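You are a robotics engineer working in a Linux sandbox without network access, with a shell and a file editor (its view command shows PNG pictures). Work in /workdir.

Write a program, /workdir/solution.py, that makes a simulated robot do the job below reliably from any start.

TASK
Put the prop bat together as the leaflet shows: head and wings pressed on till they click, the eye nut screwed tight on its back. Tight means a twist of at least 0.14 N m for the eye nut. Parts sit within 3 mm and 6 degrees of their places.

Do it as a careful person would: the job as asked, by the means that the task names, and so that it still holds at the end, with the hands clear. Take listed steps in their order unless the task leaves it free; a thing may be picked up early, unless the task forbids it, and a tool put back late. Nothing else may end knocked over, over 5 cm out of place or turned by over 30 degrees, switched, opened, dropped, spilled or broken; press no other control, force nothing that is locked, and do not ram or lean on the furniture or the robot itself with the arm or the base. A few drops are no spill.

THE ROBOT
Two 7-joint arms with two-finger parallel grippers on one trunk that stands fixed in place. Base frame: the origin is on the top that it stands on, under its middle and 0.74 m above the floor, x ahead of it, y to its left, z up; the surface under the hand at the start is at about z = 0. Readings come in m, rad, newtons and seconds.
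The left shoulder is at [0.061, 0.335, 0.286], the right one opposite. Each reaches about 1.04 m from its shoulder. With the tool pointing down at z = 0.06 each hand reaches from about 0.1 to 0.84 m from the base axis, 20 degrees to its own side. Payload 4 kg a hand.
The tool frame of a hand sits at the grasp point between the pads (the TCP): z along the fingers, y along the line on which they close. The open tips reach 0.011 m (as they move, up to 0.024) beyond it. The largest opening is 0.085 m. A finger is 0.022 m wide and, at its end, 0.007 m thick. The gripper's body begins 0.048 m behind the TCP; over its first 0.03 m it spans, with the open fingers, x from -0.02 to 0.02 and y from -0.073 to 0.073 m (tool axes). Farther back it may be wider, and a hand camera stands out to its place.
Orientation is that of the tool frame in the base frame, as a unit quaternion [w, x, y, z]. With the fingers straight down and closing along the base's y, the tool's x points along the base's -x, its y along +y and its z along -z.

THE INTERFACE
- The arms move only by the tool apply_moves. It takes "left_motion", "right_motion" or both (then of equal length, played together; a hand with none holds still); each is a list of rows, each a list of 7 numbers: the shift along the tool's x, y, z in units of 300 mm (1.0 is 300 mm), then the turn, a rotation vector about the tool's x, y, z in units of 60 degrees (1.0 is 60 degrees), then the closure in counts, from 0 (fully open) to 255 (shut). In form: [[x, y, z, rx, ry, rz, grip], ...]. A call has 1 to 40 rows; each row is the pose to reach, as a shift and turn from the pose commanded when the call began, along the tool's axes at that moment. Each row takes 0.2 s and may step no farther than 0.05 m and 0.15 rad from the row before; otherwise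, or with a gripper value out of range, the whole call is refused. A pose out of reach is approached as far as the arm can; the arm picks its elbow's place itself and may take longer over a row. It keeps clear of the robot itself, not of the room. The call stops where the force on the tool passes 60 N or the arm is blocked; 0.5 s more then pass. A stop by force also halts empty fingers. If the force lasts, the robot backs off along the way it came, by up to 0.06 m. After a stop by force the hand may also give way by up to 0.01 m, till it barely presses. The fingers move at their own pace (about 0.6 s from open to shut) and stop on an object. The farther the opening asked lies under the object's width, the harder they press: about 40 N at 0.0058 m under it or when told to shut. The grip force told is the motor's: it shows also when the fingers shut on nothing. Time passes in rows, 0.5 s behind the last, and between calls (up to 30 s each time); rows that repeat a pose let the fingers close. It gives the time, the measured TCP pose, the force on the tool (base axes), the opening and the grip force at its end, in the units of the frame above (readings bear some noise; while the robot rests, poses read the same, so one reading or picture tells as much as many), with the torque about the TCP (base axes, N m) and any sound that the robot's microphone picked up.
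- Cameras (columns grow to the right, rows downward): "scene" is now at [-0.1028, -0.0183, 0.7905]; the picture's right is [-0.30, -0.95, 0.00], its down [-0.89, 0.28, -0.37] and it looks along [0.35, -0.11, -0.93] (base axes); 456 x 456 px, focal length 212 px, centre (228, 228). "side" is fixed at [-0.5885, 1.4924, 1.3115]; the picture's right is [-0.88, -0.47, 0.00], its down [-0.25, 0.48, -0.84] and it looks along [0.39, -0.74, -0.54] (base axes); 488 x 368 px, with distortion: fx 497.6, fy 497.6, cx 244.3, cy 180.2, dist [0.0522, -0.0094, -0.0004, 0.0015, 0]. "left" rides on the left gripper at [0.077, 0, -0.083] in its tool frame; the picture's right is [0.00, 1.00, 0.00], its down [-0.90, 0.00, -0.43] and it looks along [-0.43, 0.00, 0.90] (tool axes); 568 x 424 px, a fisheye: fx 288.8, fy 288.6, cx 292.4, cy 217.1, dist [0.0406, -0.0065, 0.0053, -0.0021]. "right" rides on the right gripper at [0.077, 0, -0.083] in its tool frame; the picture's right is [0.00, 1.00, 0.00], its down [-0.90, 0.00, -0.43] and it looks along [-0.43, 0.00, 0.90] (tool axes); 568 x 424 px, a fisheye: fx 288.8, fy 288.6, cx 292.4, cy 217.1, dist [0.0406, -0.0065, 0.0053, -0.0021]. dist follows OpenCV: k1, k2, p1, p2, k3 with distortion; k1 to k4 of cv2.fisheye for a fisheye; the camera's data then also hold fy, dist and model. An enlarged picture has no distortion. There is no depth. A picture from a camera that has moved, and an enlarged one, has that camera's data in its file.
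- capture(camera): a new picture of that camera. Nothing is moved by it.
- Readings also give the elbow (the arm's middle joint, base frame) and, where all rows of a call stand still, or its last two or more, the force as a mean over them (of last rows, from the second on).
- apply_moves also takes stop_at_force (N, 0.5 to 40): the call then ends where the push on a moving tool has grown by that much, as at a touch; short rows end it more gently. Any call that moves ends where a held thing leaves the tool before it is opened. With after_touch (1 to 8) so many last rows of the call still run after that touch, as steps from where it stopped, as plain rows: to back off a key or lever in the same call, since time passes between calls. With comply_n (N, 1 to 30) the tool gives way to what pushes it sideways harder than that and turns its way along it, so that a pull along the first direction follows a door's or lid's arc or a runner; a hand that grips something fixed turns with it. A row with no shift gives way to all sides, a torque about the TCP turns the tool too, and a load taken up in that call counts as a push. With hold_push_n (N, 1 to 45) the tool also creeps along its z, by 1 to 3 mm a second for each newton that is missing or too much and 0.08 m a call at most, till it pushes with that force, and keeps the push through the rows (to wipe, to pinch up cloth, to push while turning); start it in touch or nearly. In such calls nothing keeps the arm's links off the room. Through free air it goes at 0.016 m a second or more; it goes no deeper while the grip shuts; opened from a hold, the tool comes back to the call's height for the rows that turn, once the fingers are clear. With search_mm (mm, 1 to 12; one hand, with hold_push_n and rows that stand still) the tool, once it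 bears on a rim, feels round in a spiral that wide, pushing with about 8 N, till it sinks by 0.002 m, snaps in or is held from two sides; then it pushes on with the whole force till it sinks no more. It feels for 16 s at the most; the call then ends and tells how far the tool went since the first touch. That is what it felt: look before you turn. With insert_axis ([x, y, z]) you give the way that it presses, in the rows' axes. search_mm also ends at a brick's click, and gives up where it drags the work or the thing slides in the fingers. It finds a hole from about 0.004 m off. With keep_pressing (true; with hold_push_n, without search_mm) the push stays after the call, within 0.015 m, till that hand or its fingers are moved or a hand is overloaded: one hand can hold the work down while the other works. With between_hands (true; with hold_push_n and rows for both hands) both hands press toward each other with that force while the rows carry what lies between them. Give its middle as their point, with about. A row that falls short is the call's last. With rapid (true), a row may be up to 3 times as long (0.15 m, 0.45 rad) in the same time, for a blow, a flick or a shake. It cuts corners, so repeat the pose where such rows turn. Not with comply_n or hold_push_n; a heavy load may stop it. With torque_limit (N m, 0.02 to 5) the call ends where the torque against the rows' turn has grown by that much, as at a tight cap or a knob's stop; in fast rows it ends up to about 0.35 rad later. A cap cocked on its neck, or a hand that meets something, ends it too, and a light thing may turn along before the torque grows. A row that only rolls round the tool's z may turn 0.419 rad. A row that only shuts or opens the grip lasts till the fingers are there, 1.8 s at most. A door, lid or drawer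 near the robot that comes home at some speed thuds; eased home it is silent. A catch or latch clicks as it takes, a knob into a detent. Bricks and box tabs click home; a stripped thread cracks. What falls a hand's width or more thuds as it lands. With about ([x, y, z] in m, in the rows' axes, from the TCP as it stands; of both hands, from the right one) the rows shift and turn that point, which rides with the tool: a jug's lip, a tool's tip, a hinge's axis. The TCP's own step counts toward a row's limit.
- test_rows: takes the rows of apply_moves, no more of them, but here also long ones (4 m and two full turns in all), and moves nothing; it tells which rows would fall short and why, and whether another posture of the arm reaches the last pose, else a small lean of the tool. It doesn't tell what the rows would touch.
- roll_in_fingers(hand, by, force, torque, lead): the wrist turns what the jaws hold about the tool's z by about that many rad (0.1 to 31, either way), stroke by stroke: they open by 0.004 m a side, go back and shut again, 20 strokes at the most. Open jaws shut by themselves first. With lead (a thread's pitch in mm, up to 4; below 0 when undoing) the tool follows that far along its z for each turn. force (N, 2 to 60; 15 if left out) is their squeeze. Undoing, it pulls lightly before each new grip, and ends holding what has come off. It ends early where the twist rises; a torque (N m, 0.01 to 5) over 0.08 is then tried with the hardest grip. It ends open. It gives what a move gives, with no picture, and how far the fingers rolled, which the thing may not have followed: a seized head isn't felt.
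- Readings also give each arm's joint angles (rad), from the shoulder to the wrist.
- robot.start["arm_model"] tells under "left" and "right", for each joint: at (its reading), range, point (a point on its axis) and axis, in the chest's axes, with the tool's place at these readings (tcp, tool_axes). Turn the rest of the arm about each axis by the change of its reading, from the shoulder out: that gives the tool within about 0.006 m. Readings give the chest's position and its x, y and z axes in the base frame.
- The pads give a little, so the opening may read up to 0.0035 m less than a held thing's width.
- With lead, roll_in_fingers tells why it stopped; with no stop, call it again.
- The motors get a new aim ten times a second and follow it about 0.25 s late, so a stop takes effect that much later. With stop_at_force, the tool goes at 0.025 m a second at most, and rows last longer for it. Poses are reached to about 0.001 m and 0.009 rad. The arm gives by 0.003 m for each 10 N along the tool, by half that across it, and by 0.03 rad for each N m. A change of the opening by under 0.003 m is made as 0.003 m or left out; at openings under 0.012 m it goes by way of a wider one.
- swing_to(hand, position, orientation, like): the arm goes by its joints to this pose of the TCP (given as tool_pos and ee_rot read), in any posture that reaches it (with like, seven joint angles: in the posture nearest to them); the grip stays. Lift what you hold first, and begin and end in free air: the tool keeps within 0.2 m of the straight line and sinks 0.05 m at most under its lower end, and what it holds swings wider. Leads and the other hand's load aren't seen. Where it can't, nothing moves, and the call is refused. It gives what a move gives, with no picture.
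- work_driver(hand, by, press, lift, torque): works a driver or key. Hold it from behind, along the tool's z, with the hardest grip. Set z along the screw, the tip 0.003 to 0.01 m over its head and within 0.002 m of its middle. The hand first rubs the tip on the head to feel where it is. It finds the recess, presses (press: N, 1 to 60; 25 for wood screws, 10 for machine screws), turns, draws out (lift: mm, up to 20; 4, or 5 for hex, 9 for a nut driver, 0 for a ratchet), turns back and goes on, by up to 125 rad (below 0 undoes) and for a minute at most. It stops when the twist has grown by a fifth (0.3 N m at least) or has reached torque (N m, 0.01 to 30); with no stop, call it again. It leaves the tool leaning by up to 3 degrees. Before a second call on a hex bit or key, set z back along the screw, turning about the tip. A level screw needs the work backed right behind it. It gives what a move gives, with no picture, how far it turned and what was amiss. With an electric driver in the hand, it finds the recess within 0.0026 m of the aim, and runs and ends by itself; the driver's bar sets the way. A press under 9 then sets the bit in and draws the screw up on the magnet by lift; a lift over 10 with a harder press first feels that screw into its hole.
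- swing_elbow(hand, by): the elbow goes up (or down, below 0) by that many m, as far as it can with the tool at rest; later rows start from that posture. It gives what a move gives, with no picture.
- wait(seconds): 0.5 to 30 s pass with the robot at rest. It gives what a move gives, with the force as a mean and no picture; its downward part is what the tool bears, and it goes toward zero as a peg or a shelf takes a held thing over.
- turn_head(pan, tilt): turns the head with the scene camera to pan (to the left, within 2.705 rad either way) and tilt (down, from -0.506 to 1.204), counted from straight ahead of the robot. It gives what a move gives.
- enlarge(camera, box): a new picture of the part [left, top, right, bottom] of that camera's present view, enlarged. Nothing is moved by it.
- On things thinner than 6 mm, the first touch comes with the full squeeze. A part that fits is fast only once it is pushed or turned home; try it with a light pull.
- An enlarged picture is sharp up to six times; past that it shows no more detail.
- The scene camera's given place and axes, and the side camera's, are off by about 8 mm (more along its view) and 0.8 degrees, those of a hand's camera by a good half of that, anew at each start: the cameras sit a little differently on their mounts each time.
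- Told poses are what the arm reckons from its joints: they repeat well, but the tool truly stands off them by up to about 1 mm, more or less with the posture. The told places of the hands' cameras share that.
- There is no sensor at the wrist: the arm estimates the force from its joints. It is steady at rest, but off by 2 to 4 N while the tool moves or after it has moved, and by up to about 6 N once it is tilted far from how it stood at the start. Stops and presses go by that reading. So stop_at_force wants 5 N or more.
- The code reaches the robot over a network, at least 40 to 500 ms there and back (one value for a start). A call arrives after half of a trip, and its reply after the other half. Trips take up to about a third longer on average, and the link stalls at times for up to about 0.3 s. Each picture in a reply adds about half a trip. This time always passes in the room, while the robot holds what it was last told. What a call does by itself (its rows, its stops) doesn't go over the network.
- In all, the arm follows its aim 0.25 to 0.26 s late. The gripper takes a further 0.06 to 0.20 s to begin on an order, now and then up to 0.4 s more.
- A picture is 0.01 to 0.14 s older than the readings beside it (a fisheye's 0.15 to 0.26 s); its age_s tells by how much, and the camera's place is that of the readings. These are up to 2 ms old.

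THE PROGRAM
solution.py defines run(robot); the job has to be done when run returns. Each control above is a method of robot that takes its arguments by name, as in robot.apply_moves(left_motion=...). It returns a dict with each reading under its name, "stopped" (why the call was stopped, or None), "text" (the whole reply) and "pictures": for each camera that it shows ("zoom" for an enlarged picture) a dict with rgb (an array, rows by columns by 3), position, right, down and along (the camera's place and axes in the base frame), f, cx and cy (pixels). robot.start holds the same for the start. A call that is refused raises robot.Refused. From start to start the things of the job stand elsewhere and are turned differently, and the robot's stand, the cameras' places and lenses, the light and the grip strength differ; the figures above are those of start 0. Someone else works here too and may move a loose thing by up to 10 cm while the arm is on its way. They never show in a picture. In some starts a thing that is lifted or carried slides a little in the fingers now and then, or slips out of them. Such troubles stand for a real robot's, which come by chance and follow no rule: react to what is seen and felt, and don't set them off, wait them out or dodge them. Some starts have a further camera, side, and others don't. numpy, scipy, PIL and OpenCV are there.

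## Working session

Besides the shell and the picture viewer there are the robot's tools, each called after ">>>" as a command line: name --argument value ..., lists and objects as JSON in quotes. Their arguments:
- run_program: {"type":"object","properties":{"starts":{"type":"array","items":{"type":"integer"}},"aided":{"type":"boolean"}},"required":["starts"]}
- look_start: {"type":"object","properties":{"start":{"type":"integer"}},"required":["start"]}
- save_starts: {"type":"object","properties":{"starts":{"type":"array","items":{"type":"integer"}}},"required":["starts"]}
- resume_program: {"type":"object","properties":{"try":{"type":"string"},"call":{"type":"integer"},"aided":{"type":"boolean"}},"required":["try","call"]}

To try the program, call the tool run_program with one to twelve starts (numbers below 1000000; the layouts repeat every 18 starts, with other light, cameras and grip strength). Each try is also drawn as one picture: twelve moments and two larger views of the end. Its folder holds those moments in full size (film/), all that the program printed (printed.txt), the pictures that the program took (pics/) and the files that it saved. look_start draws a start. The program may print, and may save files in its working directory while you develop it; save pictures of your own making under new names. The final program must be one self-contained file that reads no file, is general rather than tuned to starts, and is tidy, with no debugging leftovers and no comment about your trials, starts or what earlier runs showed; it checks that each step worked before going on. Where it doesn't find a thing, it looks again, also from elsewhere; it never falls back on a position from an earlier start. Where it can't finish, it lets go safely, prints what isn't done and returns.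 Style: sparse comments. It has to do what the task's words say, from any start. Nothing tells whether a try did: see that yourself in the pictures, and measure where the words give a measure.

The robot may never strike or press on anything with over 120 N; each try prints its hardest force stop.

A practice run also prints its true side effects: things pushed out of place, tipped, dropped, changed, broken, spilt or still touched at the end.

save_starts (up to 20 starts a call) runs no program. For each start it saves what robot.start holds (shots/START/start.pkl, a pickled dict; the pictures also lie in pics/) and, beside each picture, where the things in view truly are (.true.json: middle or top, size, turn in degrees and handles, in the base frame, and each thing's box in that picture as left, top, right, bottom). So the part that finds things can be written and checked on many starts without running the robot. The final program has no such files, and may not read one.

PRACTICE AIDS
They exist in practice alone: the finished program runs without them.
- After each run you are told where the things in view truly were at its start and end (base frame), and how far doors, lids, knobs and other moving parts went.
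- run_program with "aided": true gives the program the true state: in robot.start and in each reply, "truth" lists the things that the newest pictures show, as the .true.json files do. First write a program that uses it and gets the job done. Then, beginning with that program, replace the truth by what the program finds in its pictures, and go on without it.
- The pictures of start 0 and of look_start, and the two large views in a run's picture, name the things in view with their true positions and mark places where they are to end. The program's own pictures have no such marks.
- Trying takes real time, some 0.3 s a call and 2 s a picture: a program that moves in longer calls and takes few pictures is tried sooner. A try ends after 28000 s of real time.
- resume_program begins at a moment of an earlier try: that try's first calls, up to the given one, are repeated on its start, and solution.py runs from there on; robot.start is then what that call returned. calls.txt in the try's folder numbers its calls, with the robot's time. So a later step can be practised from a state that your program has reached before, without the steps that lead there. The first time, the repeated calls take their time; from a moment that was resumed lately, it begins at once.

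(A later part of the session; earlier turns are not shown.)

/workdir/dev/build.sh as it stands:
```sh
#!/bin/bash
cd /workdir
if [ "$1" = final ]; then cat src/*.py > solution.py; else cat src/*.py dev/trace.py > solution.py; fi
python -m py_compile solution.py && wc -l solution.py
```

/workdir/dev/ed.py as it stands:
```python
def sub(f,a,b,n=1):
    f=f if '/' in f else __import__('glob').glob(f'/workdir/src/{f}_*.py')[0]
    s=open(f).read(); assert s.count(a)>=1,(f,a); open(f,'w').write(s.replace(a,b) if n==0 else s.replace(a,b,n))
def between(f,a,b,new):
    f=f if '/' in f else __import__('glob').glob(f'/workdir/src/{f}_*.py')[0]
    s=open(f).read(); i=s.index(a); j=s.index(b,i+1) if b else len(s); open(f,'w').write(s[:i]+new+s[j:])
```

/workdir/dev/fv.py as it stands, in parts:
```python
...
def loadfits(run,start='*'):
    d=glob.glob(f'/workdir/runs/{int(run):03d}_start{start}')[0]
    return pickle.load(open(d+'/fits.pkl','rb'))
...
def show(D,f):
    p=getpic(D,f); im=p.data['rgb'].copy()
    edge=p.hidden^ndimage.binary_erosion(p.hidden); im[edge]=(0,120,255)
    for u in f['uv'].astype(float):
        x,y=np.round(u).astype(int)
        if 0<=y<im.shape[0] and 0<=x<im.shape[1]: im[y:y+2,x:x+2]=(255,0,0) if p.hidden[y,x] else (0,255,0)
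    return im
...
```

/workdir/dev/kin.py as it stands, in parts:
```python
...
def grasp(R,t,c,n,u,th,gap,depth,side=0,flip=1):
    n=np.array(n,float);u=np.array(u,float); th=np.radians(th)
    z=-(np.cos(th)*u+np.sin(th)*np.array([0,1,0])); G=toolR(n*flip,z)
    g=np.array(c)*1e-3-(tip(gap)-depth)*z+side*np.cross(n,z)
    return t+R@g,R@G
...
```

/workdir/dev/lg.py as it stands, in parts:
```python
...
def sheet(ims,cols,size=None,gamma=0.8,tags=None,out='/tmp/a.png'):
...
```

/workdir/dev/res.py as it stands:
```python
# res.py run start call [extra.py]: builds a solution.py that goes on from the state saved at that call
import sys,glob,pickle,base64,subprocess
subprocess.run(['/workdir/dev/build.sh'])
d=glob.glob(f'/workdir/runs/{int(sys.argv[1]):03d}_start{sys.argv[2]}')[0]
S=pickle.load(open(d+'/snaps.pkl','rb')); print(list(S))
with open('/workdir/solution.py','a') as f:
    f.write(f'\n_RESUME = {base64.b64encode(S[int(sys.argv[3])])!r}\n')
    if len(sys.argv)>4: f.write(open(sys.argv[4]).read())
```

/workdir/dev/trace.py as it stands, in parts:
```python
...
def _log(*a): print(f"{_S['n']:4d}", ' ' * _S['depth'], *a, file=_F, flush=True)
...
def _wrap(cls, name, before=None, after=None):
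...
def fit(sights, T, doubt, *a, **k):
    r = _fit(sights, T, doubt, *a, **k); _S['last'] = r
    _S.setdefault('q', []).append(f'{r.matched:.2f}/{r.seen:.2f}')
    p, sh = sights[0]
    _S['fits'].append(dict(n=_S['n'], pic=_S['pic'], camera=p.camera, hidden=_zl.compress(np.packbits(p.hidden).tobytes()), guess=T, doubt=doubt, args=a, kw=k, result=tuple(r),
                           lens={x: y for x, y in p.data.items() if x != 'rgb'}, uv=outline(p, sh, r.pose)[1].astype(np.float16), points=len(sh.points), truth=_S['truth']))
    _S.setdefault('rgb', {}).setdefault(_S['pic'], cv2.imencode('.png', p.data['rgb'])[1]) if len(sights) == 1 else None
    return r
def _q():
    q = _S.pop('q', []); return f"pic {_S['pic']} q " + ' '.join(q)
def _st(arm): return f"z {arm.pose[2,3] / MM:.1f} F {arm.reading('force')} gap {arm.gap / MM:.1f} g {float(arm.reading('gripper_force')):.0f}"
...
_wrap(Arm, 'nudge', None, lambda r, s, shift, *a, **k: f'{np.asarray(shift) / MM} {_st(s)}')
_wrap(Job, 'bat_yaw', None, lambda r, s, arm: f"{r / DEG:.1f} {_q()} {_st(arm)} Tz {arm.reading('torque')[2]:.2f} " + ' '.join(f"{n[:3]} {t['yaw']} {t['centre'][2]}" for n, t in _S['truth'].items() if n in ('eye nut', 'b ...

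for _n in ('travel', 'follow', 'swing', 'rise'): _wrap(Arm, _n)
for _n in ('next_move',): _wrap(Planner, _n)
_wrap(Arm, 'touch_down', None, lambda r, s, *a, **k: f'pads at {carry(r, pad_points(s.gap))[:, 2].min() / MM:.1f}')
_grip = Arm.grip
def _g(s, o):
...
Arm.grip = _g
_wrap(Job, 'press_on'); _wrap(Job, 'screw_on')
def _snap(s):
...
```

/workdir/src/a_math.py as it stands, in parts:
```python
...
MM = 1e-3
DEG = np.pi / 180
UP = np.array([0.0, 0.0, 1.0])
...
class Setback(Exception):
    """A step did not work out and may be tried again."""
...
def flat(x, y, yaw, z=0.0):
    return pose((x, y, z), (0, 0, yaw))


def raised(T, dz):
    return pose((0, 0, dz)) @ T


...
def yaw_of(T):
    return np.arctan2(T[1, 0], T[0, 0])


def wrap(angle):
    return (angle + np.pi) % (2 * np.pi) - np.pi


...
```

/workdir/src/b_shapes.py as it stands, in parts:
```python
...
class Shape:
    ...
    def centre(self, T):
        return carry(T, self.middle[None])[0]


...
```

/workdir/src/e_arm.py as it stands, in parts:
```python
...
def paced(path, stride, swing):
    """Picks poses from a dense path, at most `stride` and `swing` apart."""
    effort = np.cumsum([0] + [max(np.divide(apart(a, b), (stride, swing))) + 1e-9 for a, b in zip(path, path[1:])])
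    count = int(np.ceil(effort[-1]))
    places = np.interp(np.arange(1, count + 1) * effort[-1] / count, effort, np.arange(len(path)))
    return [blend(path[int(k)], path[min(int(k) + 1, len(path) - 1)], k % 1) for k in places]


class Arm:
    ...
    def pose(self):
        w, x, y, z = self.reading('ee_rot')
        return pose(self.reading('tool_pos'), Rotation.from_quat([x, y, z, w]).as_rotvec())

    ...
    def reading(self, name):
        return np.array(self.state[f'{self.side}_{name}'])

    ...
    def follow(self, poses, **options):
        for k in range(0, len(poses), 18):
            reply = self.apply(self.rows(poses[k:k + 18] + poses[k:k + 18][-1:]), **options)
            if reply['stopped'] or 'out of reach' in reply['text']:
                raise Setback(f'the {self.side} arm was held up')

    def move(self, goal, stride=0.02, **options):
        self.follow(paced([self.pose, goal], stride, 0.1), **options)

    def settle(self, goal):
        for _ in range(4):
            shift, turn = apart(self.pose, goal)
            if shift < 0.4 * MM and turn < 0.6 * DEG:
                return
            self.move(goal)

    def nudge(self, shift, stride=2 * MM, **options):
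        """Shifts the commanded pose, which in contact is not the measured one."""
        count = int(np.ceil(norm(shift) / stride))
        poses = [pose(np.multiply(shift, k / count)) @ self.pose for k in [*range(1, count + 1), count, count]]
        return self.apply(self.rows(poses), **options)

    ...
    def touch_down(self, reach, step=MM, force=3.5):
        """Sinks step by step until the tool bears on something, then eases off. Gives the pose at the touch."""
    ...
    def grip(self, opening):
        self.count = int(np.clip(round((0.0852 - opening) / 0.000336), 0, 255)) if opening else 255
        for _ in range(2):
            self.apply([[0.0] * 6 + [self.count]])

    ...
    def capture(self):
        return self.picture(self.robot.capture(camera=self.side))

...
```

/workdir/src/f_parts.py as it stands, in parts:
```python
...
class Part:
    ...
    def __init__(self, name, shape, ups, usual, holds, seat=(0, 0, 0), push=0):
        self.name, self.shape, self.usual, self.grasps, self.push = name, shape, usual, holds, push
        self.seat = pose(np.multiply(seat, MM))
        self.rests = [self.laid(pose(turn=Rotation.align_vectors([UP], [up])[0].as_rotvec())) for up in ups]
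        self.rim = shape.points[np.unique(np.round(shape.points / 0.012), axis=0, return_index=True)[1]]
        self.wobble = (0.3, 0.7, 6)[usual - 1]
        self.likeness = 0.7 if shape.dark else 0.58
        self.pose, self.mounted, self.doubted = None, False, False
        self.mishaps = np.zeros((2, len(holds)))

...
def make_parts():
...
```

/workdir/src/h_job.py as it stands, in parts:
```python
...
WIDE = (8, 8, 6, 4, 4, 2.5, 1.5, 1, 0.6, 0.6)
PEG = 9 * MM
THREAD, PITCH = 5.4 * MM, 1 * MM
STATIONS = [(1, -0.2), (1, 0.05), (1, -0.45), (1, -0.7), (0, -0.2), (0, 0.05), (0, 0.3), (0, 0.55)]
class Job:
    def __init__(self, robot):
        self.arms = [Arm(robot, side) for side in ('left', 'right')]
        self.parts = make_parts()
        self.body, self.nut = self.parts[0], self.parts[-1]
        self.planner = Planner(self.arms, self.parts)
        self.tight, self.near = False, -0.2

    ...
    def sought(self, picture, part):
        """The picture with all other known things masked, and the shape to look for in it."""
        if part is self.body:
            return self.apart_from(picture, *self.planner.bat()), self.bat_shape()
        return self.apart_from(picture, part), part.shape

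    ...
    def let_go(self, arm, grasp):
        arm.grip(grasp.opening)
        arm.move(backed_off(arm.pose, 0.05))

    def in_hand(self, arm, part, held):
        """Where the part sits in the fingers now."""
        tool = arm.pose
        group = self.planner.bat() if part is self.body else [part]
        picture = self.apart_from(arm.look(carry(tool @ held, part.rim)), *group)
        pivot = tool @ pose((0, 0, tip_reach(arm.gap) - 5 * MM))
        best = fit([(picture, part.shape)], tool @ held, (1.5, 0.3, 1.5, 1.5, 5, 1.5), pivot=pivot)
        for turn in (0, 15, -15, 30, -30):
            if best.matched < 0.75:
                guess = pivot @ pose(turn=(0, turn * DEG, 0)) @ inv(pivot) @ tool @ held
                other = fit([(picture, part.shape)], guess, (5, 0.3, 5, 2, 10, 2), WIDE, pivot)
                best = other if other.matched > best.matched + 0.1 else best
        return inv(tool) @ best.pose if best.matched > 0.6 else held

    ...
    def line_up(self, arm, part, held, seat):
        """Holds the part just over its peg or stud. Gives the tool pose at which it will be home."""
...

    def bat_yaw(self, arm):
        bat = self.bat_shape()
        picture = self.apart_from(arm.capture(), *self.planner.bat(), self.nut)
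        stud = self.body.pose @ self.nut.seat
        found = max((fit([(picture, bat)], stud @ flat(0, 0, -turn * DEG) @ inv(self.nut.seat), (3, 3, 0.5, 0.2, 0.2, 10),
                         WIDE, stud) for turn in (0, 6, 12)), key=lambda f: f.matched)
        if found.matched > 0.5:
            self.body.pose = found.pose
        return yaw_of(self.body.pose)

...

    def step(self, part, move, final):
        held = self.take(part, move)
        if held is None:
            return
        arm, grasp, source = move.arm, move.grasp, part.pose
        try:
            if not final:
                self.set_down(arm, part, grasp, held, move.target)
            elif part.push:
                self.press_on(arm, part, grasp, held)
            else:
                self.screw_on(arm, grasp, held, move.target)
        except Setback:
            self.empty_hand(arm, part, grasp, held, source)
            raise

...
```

```bash
cd /workdir; for s in 1 3 7; do echo "## $s"; tac runs/022_start$s/trace.txt | sed '/step eye nut/q' | tac | cut -c1-190 | sed 's/  */ /g' ; done; tail -22 runs/022_start1/moves.txt | sed 's/  */ /g'
```

```text
## 1
 263 step eye nut right g11 seat 2
 272 examine -> eye nut [ 470.4 -220.7 -0.8] y90 t2 pic 36 q 0.66/1.00 0.68/1.00 0.71/1.00 0.69/1.00 0.68/1.00 0.63/1.00 0.07/1.00 err [ 0.4 -1. -0.1] yaw -0.0 tilt 2.2/0
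 282 take -> z 34.6 F [-0.3 0.3 -0.6] gap 5.9 g 28 off [-0.5 0. 0.2] [ 0.2 0.1 -0.1] q3 0.0
 286 in_hand -> pic 37 q 1.00/0.12 moved [ 0. 0.1 -0.5] [-0.3 3.8 -0. ] err [-0.1 0.5 0.1] yaw 0.4 tilt 3.8/2 gap 5.9
 293 line_up -> pic 38 q 0.91/0.97 body err [-0.9 1. 0.8] yaw 0.2 tilt 0.0/0 off [-0.8 -0.3 12.6] home z 112.7 z 125.3 F [-1.2 1.4 -1.8] gap 5.9 g 28
 298 REFUSED apply_moves row 1 steps farther than a row can; nothing moved
 298 END [('head', True), ('left wing', True), ('right wing', True), ('eye nut', True)] False cpu 28 pics 38
## 3
 352 step eye nut right g10 seat 3
 360 examine -> eye nut [152. 180.3 -0.6] y-92 t1 pic 43 q 0.78/1.00 0.80/1.00 0.79/1.00 0.79/1.00 0.80/1.00 err [-0. -0.3 0.1] yaw 0.2 tilt 1.3/0
 368 take -> z 34.7 F [-0.5 0.4 -0.3] gap 6.0 g 35 off [0.2 0. 0. ] [0.1 0. 0. ] q3 0.0
 372 in_hand -> pic 44 q 1.00/0.10 moved [-1.1 -0. -1.3] [-0.1 3.9 0. ] err [ 0.4 -2.2 -1.6] yaw -0.1 tilt 3.6/0 gap 6.0
 379 line_up -> pic 45 q 0.86/0.75 body err [ 0.8 0.2 -0.1] yaw -0.2 tilt 0.1/0 off [ 0.4 0.1 12.8] home z 110.8 z 123.6 F [-0.5 0.4 -2.4] gap 6.0 g 35
 391 regrip z 115.4 F [ 2.5 -1.1 -1.2] gap 6.0 g 35 bat b -138.0 [233. -93. 42.] t0 eye n 99.0 [240. -86. 101.] t0
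 402 regrip z 115.5 F [-4.2 -1.1 -1.1] gap 6.0 g 35 bat b -146.0 [230. -94. 42.] t0 eye n -81.0 [239. -88. 100.] t0
 413 regrip z 114.8 F [ 3.3 0.1 -1.2] gap 6.0 g 35 bat b -143.0 [232. -92. 42.] t0 eye n 99.0 [241. -85. 100.] t0
 417 REFUSED apply_moves row 1 steps farther than a row can; nothing moved
 417 END [('head', True), ('left wing', True), ('right wing', True), ('eye nut', True)] False cpu 25 pics 48
## 7
 361 step eye nut right g10 seat 2
 369 examine -> eye nut [111.2 140.3 -0.4] y-90 t1 pic 41 q 0.80/1.00 0.78/1.00 0.78/1.00 0.78/1.00 0.81/1.00 err [0.2 0.4 0.3] yaw -0.3 tilt 0.6/0
 379 take -> z 34.9 F [-0.8 1.2 1.7] gap 6.1 g 30 off [ 0.4 -0. 0.1] [0.3 0.3 0.2] q3 -0.0
 383 in_hand -> pic 42 q 1.00/0.19 moved [-0.2 0.1 -0.3] [-0.3 0.8 -0.1] err [ 0.8 -0.3 0.1] yaw -0.5 tilt 0.9/1 gap 6.1
 386 line_up -> pic 43 q 0.83/0.91 0.88/0.92 0.87/0.92 0.85/0.91 0.85/0.92 body err [-0.1 -0.3 0.4] yaw -0.2 tilt 0.1/0 off [-0.3 0. 12.9] home z 112.4 z 125.3 F [-0.8 0.3 2.7] gap 6
 397 regrip z 117.1 F [1.1 1.2 1. ] gap 6.1 g 30 bat b -121.0 [ 352. -119. 42.] t0 eye n 90.0 [ 358. -110. 101.] t0
 408 regrip z 116.0 F [-2.9 1.2 1.6] gap 6.1 g 30 bat b -120.0 [ 351. -117. 42.] t0 eye n -90.0 [ 356. -108. 100.] t0
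 419 regrip z 116.9 F [ 0.1 1.6 -1.2] gap 6.1 g 30 bat b -126.0 [ 352. -117. 42.] t0 eye n 90.0 [ 358. -109. 100.] t0
 430 regrip z 116.0 F [-3.3 1.5 1.3] gap 6.1 g 30 bat b -126.0 [ 350. -118. 42.] t0 eye n -90.0 [ 356. -110. 99.] t0
 438 regrip z 115.2 F [ 1.7 1.7 -1.2] gap 6.1 g 30 bat b -127.0 [ 352. -116. 42.] t0 eye n 90.0 [ 358. -108. 99.] t0
 449 regrip z 114.9 F [-3. 1.1 1.2] gap 6.1 g 30 bat b -129.0 [ 350. -118. 42.] t0 eye n -90.0 [ 356. -110. 98.] t0
 460 regrip z 115.1 F [1.2 1.5 0.4] gap 6.1 g 30 bat b -130.0 [ 351. -116. 42.] t0 eye n 90.0 [ 357. -109. 98.] t0
 471 regrip z 114.1 F [-2.3 0.6 1.8] gap 6.1 g 31 bat b -129.0 [ 350. -116. 42.] t0 eye n -90.0 [ 356. -108. 97.] t0
 482 regrip z 114.1 F [1.7 0.2 1. ] gap 6.1 g 30 bat b -132.0 [ 351. -116. 42.] t0 eye n 90.0 [ 358. -109. 97.] t0
 483 bat_yaw -> -132.0 pic 53 q 0.06/0.61 0.94/0.60 0.93/0.60 z 114.1 F [1.7 0.2 1. ] gap 6.1 g 30 Tz 0.30 bat -132.0 0.042 eye 90.0 0.097
 484 nudge -> [-0. -0. -2.5] z 114.1 F [-0.1 0. 8.2] gap 6.1 g 30
 486 bat_yaw -> -132.2 pic 54 q 0.89/0.62 0.89/0.62 0.05/0.57 z 114.0 F [-0.5 1.3 7.3] gap 6.1 g 30 Tz 0.21 bat -132.0 0.042 eye 75.0 0.097
 488 bat_yaw -> -132.4 pic 55 q 0.90/0.72 0.89/0.71 0.09/0.63 z 114.0 F [-1.1 1.3 7.6] gap 6.1 g 30 Tz 0.32 bat -132.0 0.042 eye 60.0 0.097
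 490 bat_yaw -> -132.4 pic 56 q 0.90/0.72 0.88/0.71 0.09/0.71 z 113.9 F [0.3 0.8 7.2] gap 6.1 g 30 Tz 0.19 bat -132.0 0.042 eye 45.0 0.097
 492 bat_yaw -> -132.4 pic 57 q 0.84/0.65 0.84/0.65 0.07/0.74 z 113.9 F [0.2 0.6 4.9] gap 6.1 g 31 Tz 0.28 bat -132.0 0.042 eye 30.0 0.097
 494 bat_yaw -> -132.6 pic 58 q 0.86/0.64 0.85/0.63 0.04/0.60 z 113.8 F [1.7 0. 4.7] gap 6.1 g 30 Tz 0.14 bat -132.0 0.042 eye 15.0 0.097
 496 bat_yaw -> -132.9 pic 59 q 0.96/0.54 0.96/0.55 0.04/0.60 z 113.7 F [0.9 0.5 6.3] gap 6.1 g 30 Tz 0.18 bat -132.0 0.042 eye 0.0 0.096
 498 bat_yaw -> -133.0 pic 60 q 0.89/0.59 0.89/0.57 0.11/0.57 z 113.7 F [0.5 0.5 6.7] gap 6.1 g 30 Tz 0.29 bat -132.0 0.042 eye -15.0 0.096
 500 bat_yaw -> -132.8 pic 61 q 0.95/0.37 0.94/0.37 0.15/0.52 z 113.6 F [-0.4 3.4 5.5] gap 6.1 g 30 Tz 0.27 bat -132.0 0.042 eye -30.0 0.096
 502 bat_yaw -> -132.6 pic 62 q 0.92/0.32 0.92/0.32 0.21/0.34 z 113.6 F [0.6 1.3 5.7] gap 6.1 g 30 Tz 0.18 bat -132.0 0.042 eye -45.0 0.096
 504 bat_yaw -> -132.6 pic 63 q 0.92/0.34 0.92/0.33 0.14/0.31 z 113.2 F [-1.8 0.6 5.9] gap 6.1 g 30 Tz 0.21 bat -132.0 0.042 eye -60.0 0.096
 506 bat_yaw -> -132.8 pic 64 q 0.91/0.40 0.91/0.41 0.10/0.31 z 113.1 F [0.8 0.5 5.5] gap 6.1 g 30 Tz 0.18 bat -132.0 0.042 eye -75.0 0.096
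 508 bat_yaw -> -132.6 pic 65 q 0.84/0.65 0.84/0.65 0.15/0.50 z 113.1 F [0.5 2.4 4.8] gap 6.1 g 30 Tz 0.32 bat -132.0 0.042 eye -90.0 0.096
 509 nudge -> [0. 0. 2.] z 113.1 F [1.5 3.1 0.6] gap 6.1 g 31
 516 regrip z 113.5 F [1. 0.9 1.6] gap 6.1 g 30 bat b -132.0 [ 351. -116. 42.] t0 eye n -90.0 [ 358. -109. 96.] t0
 517 nudge -> [-0. -0. -2.5] z 113.5 F [ 0.2 -0.5 8.6] gap 6.1 g 30
 519 bat_yaw -> -132.3 pic 67 q 0.89/0.62 0.88/0.62 0.11/0.59 z 113.5 F [ 0.2 -1.1 7.9] gap 6.1 g 30 Tz 0.28 bat -132.0 0.042 eye -105.0 0.096
 521 bat_yaw -> -132.5 pic 68 q 0.88/0.70 0.87/0.71 0.01/0.66 z 113.4 F [ 2.1 -1.6 7.5] gap 6.1 g 30 Tz 0.21 bat -132.0 0.042 eye -120.0 0.096
 523 bat_yaw -> -132.4 pic 69 q 0.83/0.76 0.83/0.76 0.07/0.71 z 113.5 F [1.9 0.7 8. ] gap 6.1 g 29 Tz 0.29 bat -132.0 0.042 eye -135.0 0.096
 525 bat_yaw -> -132.4 pic 70 q 0.85/0.70 0.84/0.70 0.06/0.73 z 113.4 F [-1.9 -0.9 9.4] gap 6.1 g 30 Tz 0.26 bat -132.0 0.042 eye -150.0 0.096
 527 bat_yaw -> -132.8 pic 71 q 0.84/0.63 0.85/0.62 0.09/0.63 z 113.3 F [ 0.4 -2. 9.1] gap 6.1 g 30 Tz 0.31 bat -132.0 0.042 eye -165.0 0.096
 529 bat_yaw -> -132.9 pic 72 q 0.90/0.60 0.90/0.59 0.07/0.59 z 113.3 F [ 0.5 -0.1 9.2] gap 6.1 g 31 Tz 0.15 bat -132.0 0.042 eye -180.0 0.096
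 531 bat_yaw -> -133.1 pic 73 q 0.87/0.59 0.88/0.59 0.08/0.58 z 113.2 F [-0.2 1. 5.9] gap 6.1 g 30 Tz 0.30 bat -132.0 0.042 eye 165.0 0.096
 533 bat_yaw -> -132.8 pic 74 q 0.90/0.35 0.90/0.35 0.09/0.52 z 113.1 F [-2.1 0.6 5.7] gap 6.1 g 31 Tz 0.12 bat -132.0 0.042 eye 150.0 0.096
 535 bat_yaw -> -132.7 pic 75 q 0.91/0.32 0.91/0.32 0.19/0.33 z 113.0 F [1. 0.8 4.9] gap 6.1 g 30 Tz 0.21 bat -132.0 0.042 eye 135.0 0.096
 537 bat_yaw -> -132.8 pic 76 q 0.87/0.32 0.87/0.32 0.14/0.31 z 113.0 F [-0.2 2.4 4.1] gap 6.1 g 30 Tz 0.16 bat -132.0 0.042 eye 120.0 0.096
 539 bat_yaw -> -132.8 pic 77 q 0.91/0.40 0.91/0.39 0.16/0.31 z 113.0 F [-0.1 2.7 3.2] gap 6.1 g 30 Tz 0.26 bat -132.0 0.042 eye 105.0 0.096
 541 bat_yaw -> -132.6 pic 78 q 0.85/0.65 0.85/0.65 0.15/0.47 z 112.8 F [0.7 1.6 4.9] gap 6.1 g 30 Tz 0.28 bat -132.0 0.042 eye 90.0 0.096
 542 nudge -> [0. 0. 2.] z 112.8 F [1.6 2.3 1.3] gap 6.1 g 29
 552 regrip z 111.6 F [2. 2.3 0.7] gap 6.1 g 30 bat b -132.0 [ 351. -116. 42.] t0 eye n 90.0 [ 358. -109. 96.] t0
 553 nudge -> [-0. -0. -2.5] z 111.6 F [1.7 0.9 5.6] gap 6.1 g 30
 555 bat_yaw -> -132.3 pic 80 q 0.89/0.62 0.89/0.62 0.12/0.59 z 111.5 F [ 1.3 -1.7 5.2] gap 6.1 g 30 Tz 0.21 bat -132.0 0.042 eye 75.0 0.096
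 557 bat_yaw -> -132.6 pic 81 q 0.89/0.69 0.88/0.70 0.08/0.64 z 111.5 F [1.7 0.6 6.4] gap 6.1 g 31 Tz 0.32 bat -132.0 0.042 eye 60.0 0.096
 559 bat_yaw -> -133.9 pic 82 q 0.88/0.74 0.89/0.74 0.05/0.72 z 111.5 F [ 1.1 -1.3 6.1] gap 6.1 g 30 Tz 0.44 bat -134.0 0.042 eye 46.0 0.096
 561 bat_yaw -> -142.7 pic 83 q 0.27/0.77 0.89/0.72 0.89/0.73 z 111.3 F [-2.7 -0.2 6.3] gap 6.3 g 30 Tz 0.45 bat -143.0 0.042 eye 31.0 0.096
 562 nudge -> [0. 0. 2.5] z 111.3 F [-3. -0.4 1.7] gap 6.1 g 30
 568 END [('head', True), ('left wing', True), ('right wing', True), ('eye nut', True)] True cpu 34 pics 83
271 apply r 7 p [ 469.6 -219.1 95.6] F [-0.4 0.8 -0.4] T [-1. -0.3 -0.1] gap 85.1 q [ 0.2 0.6 -0. 1.9 0. 0.7 1.3]
273 apply r 1 p [ 469.7 -219. 95.8] F [-0.5 0.9 -0.3] T [-1. -0.2 -0.2] gap 24.8 q [ 0.2 0.6 -0. 1.9 0. 0.7 1.3]
274 apply r 1 p [ 469.7 -219. 95.8] F [-0.4 0.8 -0.4] T [-0.8 -0.1 -0.2] gap 24.8 q [ 0.2 0.6 -0. 1.9 0. 0.7 1.3]
276 apply r 2 p [ 470.4 -219. 73.9] F [ 0.4 2.7 -1. ] T [-5. 1.2 -0.6] gap 24.8 q [0.3 0.6 0. 1.9 0. 0.7 1.2]
277 apply r 5 p [ 470.6 -219.7 39.9] F [-0.8 0.7 0.1] T [-1.1 -1.8 0.9] gap 24.8 q [0.3 0.7 0. 1.9 0.1 0.6 1.2]
278 apply r 2 p [ 470.4 -219.8 38.7] F [-1.5 0.5 0. ] T [-0.8 -2.5 0.5] gap 24.8 q [0.3 0.7 0. 1.9 0.1 0.6 1.2]
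279 apply r 2 p [ 470.3 -219. 39.5] F [-0.7 -0.1 -0.3] T [ 1.1 -1.1 -0.2] gap 24.8 q [0.3 0.7 0. 1.9 0.1 0.6 1.2]
280 apply r 2 p [ 470.8 -218.8 34.6] F [-0.2 0.4 -0.6] T [0.7 0.1 0.7] gap 24.8 q [0.3 0.7 0. 1.9 0.1 0.6 1.2]
281 apply r 1 p [ 470.7 -218.8 34.6] F [-0.2 0.4 -0.6] T [ 0.7 -0.1 0.9] gap 5.9 q [0.3 0.7 0. 1.9 0.1 0.6 1.2]
282 apply r 1 p [ 470.7 -218.8 34.6] F [-0.3 0.3 -0.6] T [0.8 0.1 0.8] gap 5.9 q [0.3 0.7 0. 1.9 0.1 0.6 1.2]
283 apply r 3 p [ 470.2 -218.6 59.9] F [-0.7 -0.3 -1.8] T [ 0.6 -1.3 -0.3] gap 5.9 q [0.3 0.6 0. 1.9 0.1 0.6 1.2]
285 apply r 15 p [271.5 110. 174.4] F [-0.1 -0.1 -0.8] T [-0.6 -0.6 -0.2] gap 5.9 q [ 1. 0.6 -0.2 1.6 0.1 1. 0.9]
288 apply r 2 p [270.9 111.6 161.6] F [-0.7 0.6 -0.3] T [-1.4 -1.5 -0.2] gap 5.9 q [ 1.1 0.6 -0.1 1.5 0.2 1.1 0.8]
289 apply r 3 p [270.6 111.8 126.2] F [-0.9 1. -1.1] T [-2.3 0.1 2.1] gap 5.9 q [ 1.1 0.6 -0.1 1.6 0.2 1. 0.8]
290 apply r 2 p [269.6 112.1 126.2] F [-0.8 1.4 -1.2] T [-2.7 0.3 1.7] gap 5.9 q [ 1.1 0.6 -0.1 1.6 0.2 1. 0.8]
291 apply r 2 p [270.9 112.2 125.7] F [-1.7 1.2 -1. ] T [-3.2 -1.7 1.2] gap 5.9 q [ 1.1 0.6 -0.1 1.6 0.2 1. 0.8]
292 apply r 2 p [270.8 112.2 125.6] F [-1.6 1.2 -1.1] T [-3.1 -1.5 1. ] gap 5.9 q [ 1.1 0.6 -0.1 1.6 0.2 1. 0.8]
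293 apply r 2 p [269.5 111.8 125.3] F [-1.2 1.4 -1.8] T [-3. -1.2 1.4] gap 5.9 q [ 1.1 0.6 -0.1 1.6 0.2 1. 0.8]
294 apply r 6 p [271. 111.1 117.4] F [ 1.1 -1.6 2.3] T [-1.9 -0.3 -0.4] gap 5.9 q [ 1.1 0.7 -0.1 1.6 0.2 1. 0.8]
295 apply r 10 p [269.7 109.5 116.7] F [-2.4 -2.7 3. ] T [-0.1 0.4 0.4] gap 5.9 q [ 1.7 0.8 1.1 1.7 -0.9 1.2 -1.4]
296 apply r 1 p [269.7 109.5 116.6] F [-0.3 0.5 -0.3] T [-0.9 -0.3 0.1] gap 40.0 q [ 1.7 0.8 1.1 1.7 -0.9 1.1 -1.4]
297 apply r 1 p [269.7 109.5 116.6] F [-0.4 0.4 -0.3] T [-0.8 -0.6 0.1] gap 40.0 q [ 1.7 0.8 1.1 1.7 -0.9 1.1 -1.4]
```

```bash
cd /workdir; python - <<'E'
import sys; sys.path.insert(0,'dev')
from fv import *
ims=[]
for s,ps in ((1,(37,36)),(3,(44,45)),(7,(42,53))):
    D=loadfits(22,s)
    for n in ps:
        f=max([f for f in D['fits'] if f['pic']==n],key=lambda f:f['result'][1]); ims.append(show(D,f))
sheet(ims[::2]+ims[1::2],3,size=440,gamma=0.7)
E
sed -n '/step /,$p' runs/022_start5/trace.txt | grep -v 'nudge -> ' | cut -c1-200 | sed 's/  */ /g' | tail -22;  grep -B3 -A8 'left the' runs/022_start3/trace.txt | cut -c1-200 | sed 's/  */ /g'
```

```text
 71 take -> z 75.1 F [0.1 4.9 0.9] gap 37.2 g 38 off [-0.2 0. 1.1] [ 0.1 -0.1 0. ] q3 0.1
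 75 in_hand -> pic 23 q 0.98/0.27 moved [-0.2 0. -0.3] [-0.1 0.2 -0.2] err [-0.8 0.2 0.8] yaw -0.9 tilt 0.2/0 gap 37.2
 84 step head right g5 > [230. 20. 0.] y60 t0
 93 examine -> head [222.7 54.3 8.2] y93 t71 pic 24 q 0.98/1.00 err [ 0.7 -0.4 0.3] yaw 0.6 tilt 70.8/71
 105 take -> z 28.7 F [0.6 0.4 0. ] gap 37.2 g 39 off [-0.5 0. 0.1] [ 0. 0.5 -0.3] q3 -0.1
 109 in_hand -> pic 25 q 1.00/0.76 moved [-0.4 -0.2 1.1] [-0.6 -0.8 0.9] err [ 0.6 -0.3 0.1] yaw -0.1 tilt 0.7/1 gap 37.2
 118 step eye nut right g3 > [390. 20. 0.] y30 t0
 126 examine -> eye nut [421.4 -43.6 9.8] y-89 t102 pic 26 q 0.82/1.00 0.58/1.00 0.82/1.00 0.65/1.00 0.82/1.00 err [-0.9 0. 0. ] yaw 0.2 tilt 101.9/102
 139 touch_down -> pads at -0.4
 142 take -> z 25.2 F [ 0.3 1.2 -1.6] gap 28.8 g 38 off [-0.8 0. -0.7] [-0. 0.1 0.1] q3 1.0
 148 in_hand -> pic 27 q 1.00/0.75 moved [-0.2 -0.1 0.8] [ 0.9 -0.1 -0.9] err [ 1.4 -2. 0.4] yaw -0.5 tilt 0.7/0 gap 28.8
 154 step head right g0 seat 0
 162 examine -> head [229.8 20.1 0.6] y60 t0 pic 28 q 1.00/1.00 err [ 0.5 -0.3 0.3] yaw 0.2 tilt 0.1/0
 174 take -> z 39.1 F [ 1.2 -1.3 -0.2] gap 37.2 g 39 off [0.5 0. 0.9] [0.2 0.2 0.1] q3 -0.0
 177 EVENT apply_moves stopped in row 12 (right hand): the held thing left the tool; the commanded pose is now the measured one [] [55.6, 0.0]
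 177 SETBACK in follow the right arm was held up
 181 scan (1, -0.2)
 188 examine -> head None pic 30 q 0.55/0.73 0.64/0.74 0.59/0.76 0.63/0.75 0.60/0.75 0.57/0.90 0.48/0.84 0.53/0.83 guess err [ 3.3 -3. -6.6] yaw -83.0 tilt 130.5/89
 188 scan (0, -0.2)
 194 examine -> head [ 408. -168.4 21.7] y25 t103 pic 32 q 0.96/0.76 err [-0.8 0.1 -7.1] yaw -86.3 tilt 103.2/89
 194 SETBACK in next_move no way to take the head and fit it
 195 END [('head', False), ('left wing', False), ('right wing', False), ('eye nut', False)] False cpu 51 pics 32
 225 step left wing left g0 seat 0
 233 examine -> left wing [ 279.3 -225.3 0.5] y165 t0 pic 31 q 0.66/1.00 0.94/1.00 err [-0.7 -0.8 0.5] yaw -0.8 tilt 0.3/0
 241 take -> z 30.2 F [-1.5 0.1 1.4] gap 16.1 g 35 off [ 0.2 -0. -0.1] [ 0. -0. -0.2] q3 -0.0
 244 EVENT apply_moves stopped in row 4 (left hand): the held thing left the tool; the commanded pose is now the measured one [] [0.0, 42.3]
 244 SETBACK in follow the left arm was held up
 248 scan (1, -0.2)
 256 examine -> left wing [ 281.9 -212. 0.5] y170 t0 pic 33 q 0.95/1.00 err [-0.2 -1.3 0.4] yaw -0.3 tilt 0.2/0
 256 step left wing left g2 seat 0
 263 examine -> left wing [ 281.4 -210.5 -0.9] y169 t0 pic 34 q 0.56/1.00 0.99/1.00 err [-1. 0.3 -0.8] yaw -0.6 tilt 0.4/0
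 272 take -> z 28.8 F [0. 1.6 2.7] gap 16.1 g 36 off [-0.3 -0. 0.3] [-0. 0. 0.3] q3 0.1
 276 in_hand -> pic 35 q 0.89/0.28 moved [ 1.4 0. -1.2] [ 1.3 -1.2 0.2] err [-0.5 -0.7 -1.3] yaw -0.3 tilt 1.7/1 gap 16.1
 279 line_up -> pic 36 q 0.95/0.69 body err [ 0. 0. -0.1] yaw -1.0 tilt 0.0/0 off [ 0.2 0.2 13. ] home z 87.2 z 100.2 F [1.1 2.6 3.4] gap 16.1 g 36
```

View /tmp/a.png

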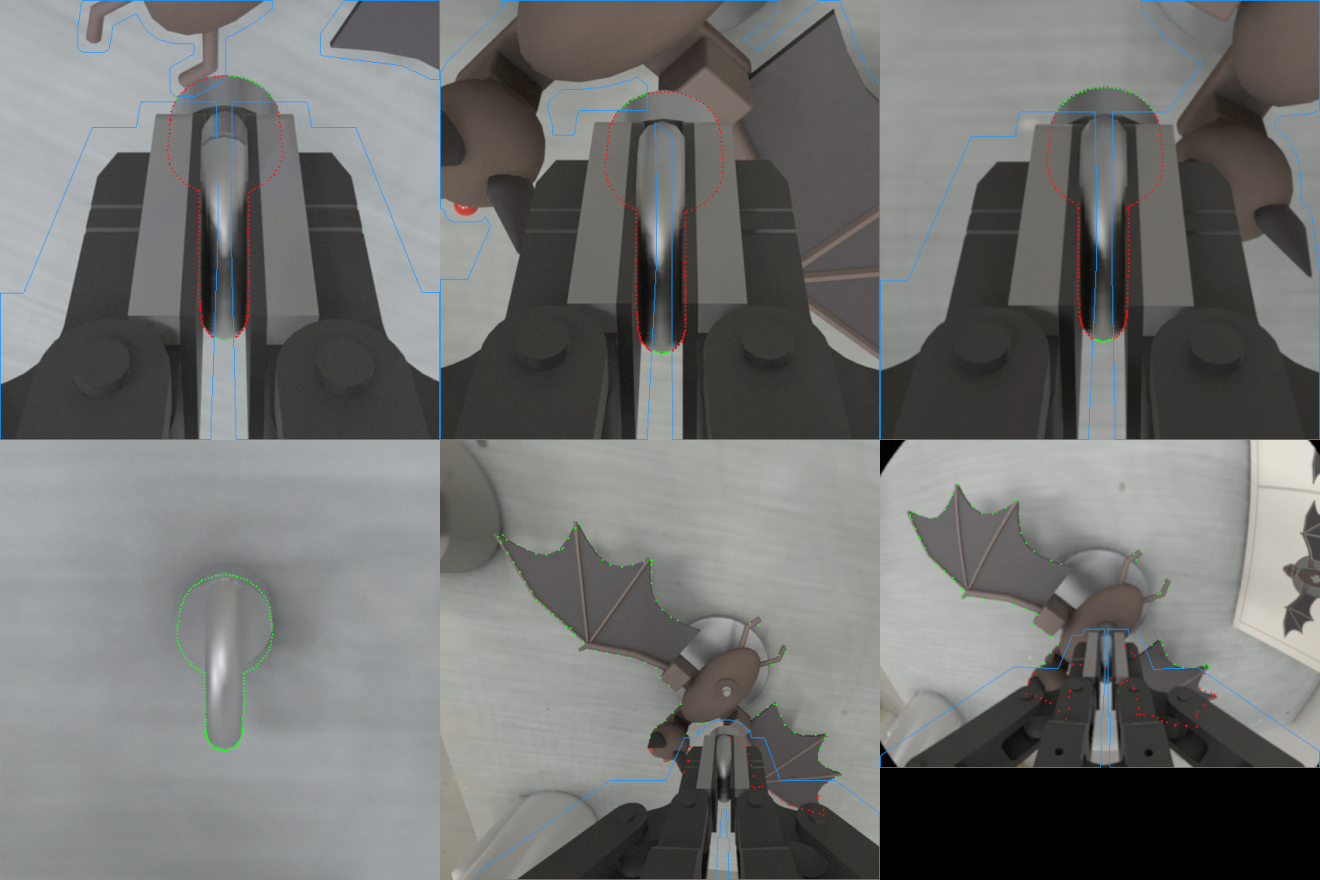

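```bash
cd /workdir; python - <<'E'
import sys; sys.path.insert(0,'dev')
from fv import *
D=loadfits(22,5); ims=[]
for n in (30,32):
    f=max([f for f in D['fits'] if f['pic']==n],key=lambda f:f['result'][1]); ims.append(show(D,f)); print(f['result'][0][2,:3],f['truth']['bat head'])
ims.append(cv2.imdecode(D['rgb'][32],1))
sheet(ims,3,size=440,gamma=0.7)
print([(np.round(r[2,:3],2),round(make_parts()[1].shape.centre(r)[2]/MM,1)) for r in make_parts()[1].rests])
E
```

```text
[-0.91 -0.11 -0.39] {'name': 'bat head', 'centre': [0.388, -0.178, 0.018], 'size': [0.036, 0.035, 0.05], 'yaw': 111.0, 'tilt': 89, 'foot_top_z': [-0.005, 0.04]}
[-0.97 -0.   -0.23] {'name': 'bat head', 'centre': [0.388, -0.178, 0.018], 'size': [0.036, 0.035, 0.05], 'yaw': 111.0, 'tilt': 89, 'foot_top_z': [-0.005, 0.04]}
[(array([0.  , 0.95, 0.33]), np.float64(16.5)), (array([ 0.  , -0.95,  0.33]), np.float64(16.5)), (array([0., 0., 1.]), np.float64(24.8)), (array([-0.39,  0.87,  0.29]), np.float64(14.8)), (array([-0.39, -0.87,  0.29]), np.float64(14.8)), (array([-0.76,  0.  , -0.65]), np.float64(11.2)), (array([ 0.94,  0.  , -0.35]), np.float64(17.1)), (array([-0.72,  0.  ,  0.69]), np.float64(18.8)), (array([0.63, 0.76, 0.15]), np.float64(17.9)), (array([ 0.63, -0.76,  0.15]), np.float64(17.9))]
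```

View /tmp/a.png

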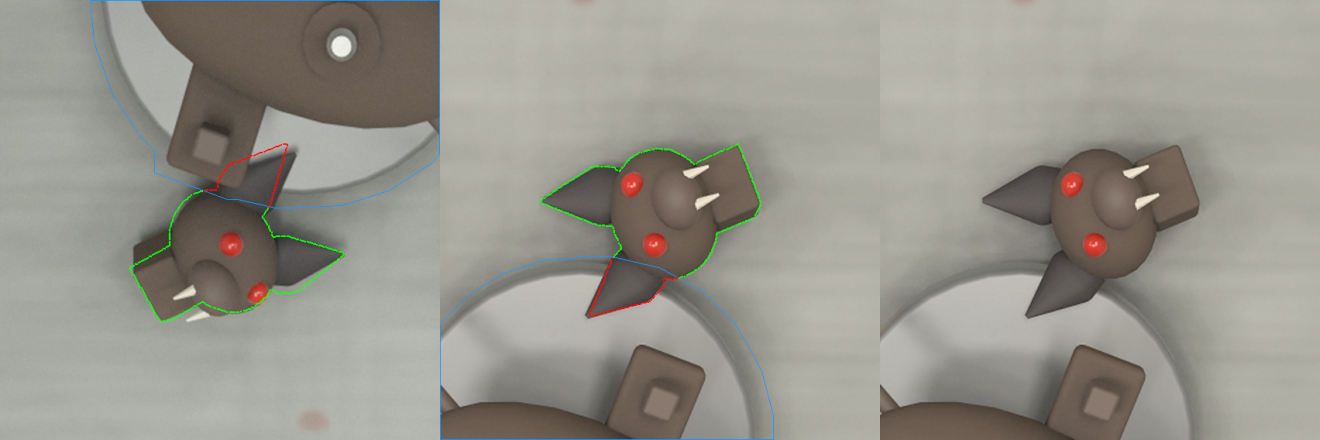

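```bash
cd /workdir/dev; python - <<'E'
from ed import *
between('h','    def bat_yaw(self, arm):','    def step(self, part','''    def twist(self, arm, held, angle):
        """Turns the nut clockwise along its thread. Gives the angle by which the whole bat turned along."""
        axis, stud = flat(*(arm.pose @ held)[:2, 3], 0), self.body.pose @ self.nut.seat
        angles = np.linspace(0, angle, int(angle / 0.11) + 2)
        arm.follow([axis @ flat(0, 0, -a, -PITCH * a / TURN) @ inv(axis) @ arm.pose for a in [*angles[1:], angle]])
        picture, bat = self.sought(arm.capture(), self.body)
        for along in np.arange(0, angle + DEG, 5 * DEG):
            found = fit([(picture, bat)], stud @ flat(0, 0, -along) @ inv(self.nut.seat), (3, 3, 0.5, 0.2, 0.2, 10),
                        WIDE, stud)
            if found.matched > 0.6:
                along, self.body.pose = wrap(yaw_of(stud) - yaw_of(found.pose)), found.pose
                self.turned += angle - along
                return along
        self.body.doubted = True
        raise Setback('the bat is not where it was')

    def screw_on(self, arm, grasp, held, seat):
        nut = self.nut
        home, held = self.line_up(arm, nut, held, seat)
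        arm.move(raised(home, THREAD + 2 * MM))
        arm.touch_down(6 * MM)
        nut.mounted, self.turned = True, 0.0
        self.tighten(arm, grasp, held)

    def tighten(self, arm, grasp, held):
        """Half a turn at a time, pressing lightly. The pressed bat stays put against about twice the twist asked for,
        so the nut is tight once the bat turns along."""
        heading = yaw_of(arm.pose @ inv(grasp.pose))
        for _ in range(16):
            arm.nudge(-PRESS * UP)
            left = np.pi
            while left > DEG:
                angle = min(left, 90 * DEG if self.turned < THREAD / PITCH * TURN - 400 * DEG else 15 * DEG)
                left -= angle
                if self.twist(arm, held, angle) > 6 * DEG and self.twist(arm, held, 10 * DEG) > 6 * DEG:
                    self.tight = True
                    arm.nudge(PRESS * UP)
                    return self.let_go(arm, grasp)
            arm.nudge(PRESS * UP)
            arm.grip(0.04)
            height = max(THREAD - PITCH * self.turned / TURN, 0)
            stud = (self.body.pose @ self.nut.seat)[:3, 3]
            back = [flat(*stud[:2], heading - a, stud[2] + height) @ grasp.pose for a in np.linspace(np.pi, 0, 5)]
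            arm.follow(paced([arm.pose, *back[1:]], 0.01, 0.14))
            arm.settle(back[-1])
            arm.grip(0)
            if abs(arm.gap - grasp.width) > 2.5 * MM:
                raise Setback('the eye nut does not sit on the stud')
            held = inv(grasp.pose)
        raise Setback('the eye nut did not come tight')

''')
sub('h',"THREAD, PITCH = 5.4 * MM, 1 * MM","THREAD, PITCH, TURN = 5.5 * MM, 1 * MM, 2 * np.pi\nPRESS = 2.5 * MM")
sub('h',"self.tight, self.near = False, -0.2","self.tight, self.turned, self.near = False, 0.0, -0.2")
sub('h',"(1.5, 0.3, 1.5, 1.5, 5, 1.5), pivot=pivot)","part.play, pivot=pivot)")
sub('f',"        self.likeness =","        self.play = (1.5, 0.3, 1.5, 1.5, 5, 1.5) if shape.dark else (0.6, 0.3, 3, 0.5, 2, 0.5)\n        self.likeness =")
between('/workdir/dev/trace.py',"_wrap(Job, 'bat_yaw'","\nfor _n in ('travel'","""_wrap(Job, 'twist', None, lambda r, s, arm, held, a: f"{a / DEG:.0f} along {r / DEG:.1f} sum {s.turned / TURN:.2f} {_q()} {_st(arm)} Tz {arm.reading('torque')[2]:.2f} " + ' '.join(f"{n[:3]} {t['yaw']} {np.array(t['centre']) / MM}" for n, t in _S['truth'].items() if n in ('eye nut', 'bat body')))""")
between('/workdir/dev/trace.py',"_grip = Arm.grip","_wrap(Job, 'press_on');","")
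E
cat > x1.py <<'E'
def _screw(self, arm, grasp, held, seat):
    nut = self.nut
    for off in [(4.5,0),(3.5,0),(0,2.7),(-2,0),(0,-1.3),(0,0)]:
        home, held = self.line_up(arm, nut, held, seat)
        h2 = home @ pose((off[0]*MM, off[1]*MM, 0))
        arm.move(raised(h2, THREAD + 3 * MM)); arm.settle(raised(h2, THREAD + 3 * MM))
        t = arm.touch_down(8 * MM)
        self.turned = 0.0
        _log('OFF', off, 'touch', (t[:3,3]-home[:3,3])/MM)
        idle = arm.reading('force')[2]
        arm.nudge(-PRESS * UP)
        self.twist(arm, held, 90*DEG); self.twist(arm, held, 90*DEG)
        z = arm.pose[2,3]
        arm.nudge(PRESS * UP); arm.nudge(1.5*MM*UP); arm.nudge(1.5*MM*UP)
        fast = arm.pose[2,3] - z < 1.5*MM
        _log('PULL', (arm.pose[2,3]-z)/MM, arm.reading('force')[2]-idle, fast)
        if fast and off==(0,0) : break
        axis = flat(*(arm.pose @ held)[:2, 3], 0)
        arm.follow([axis @ flat(0, 0, a) @ inv(axis) @ arm.pose for a in np.linspace(0, np.pi+0.5*fast, 30)[1:]])
        arm.nudge(2*MM*UP); arm.nudge(2*MM*UP)
        arm.move(raised(arm.pose, 0.03))
    arm.nudge(-3*MM*UP)
    axis = flat(*(arm.pose @ held)[:2, 3], 0)
    arm.grip(0.04); arm.follow([axis @ flat(0, 0, a) @ inv(axis) @ arm.pose for a in np.linspace(0, np.pi, 30)[1:]]); arm.grip(0)
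    nut.mounted = True
    self.tighten(arm, grasp, held)
Job.screw_on = _screw
E
python res.py 22 1 263 x1.py
```

```text
1406 solution.py
[49, 89, 126, 143, 182, 223, 263]
```

>>> resume_program --try "022_start1" --call 263 --aided true

```text
start 1: the program ran to its end; ended at 913 s after 222 calls; force stops 1, the hardest at 71 N; side effects: none; picture: runs/023_start1/film.png
truly, at the start (base frame, m): bat body middle [0.272, 0.119, 0.042], turned 90.0 degrees; bat head middle [0.348, -0.105, 0.016], turned 25.0 degrees; left bat wing middle [0.191, -0.168, 0.008], turned 129.0 degrees; right bat wing middle [0.361, -0.257, 0.008], turned 91.0 degrees; eye nut middle [0.425, -0.127, 0.006], turned -87.0 degrees; bat leaflet middle [0.605, 0.06, 0.133], turned -89.0 degrees; small headstone middle [0.33, 0.315, 0.044], turned -90.0 degrees
truly, at the end (base frame, m): bat body middle [0.458, -0.08, 0.042], turned 127.0 degrees; bat head middle [0.424, -0.035, 0.077], turned 127.0 degrees; left bat wing middle [0.38, -0.133, 0.066], turned 127.0 degrees; right bat wing middle [0.531, -0.02, 0.066], turned 126.0 degrees; eye nut middle [0.465, -0.088, 0.101], turned 103.0 degrees; tall picket middle [0.278, 0.753, 0.089], turned -90.0 degrees; tall picket middle [0.278, 0.697, 0.089], turned -90.0 degrees; short picket middle [0.222, 0.753, 0.074], turned -90.0 degrees; short picket middle [0.222, 0.697, 0.074], turned -90.0 degrees
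the body is not where it was
Not done: eye nut
```

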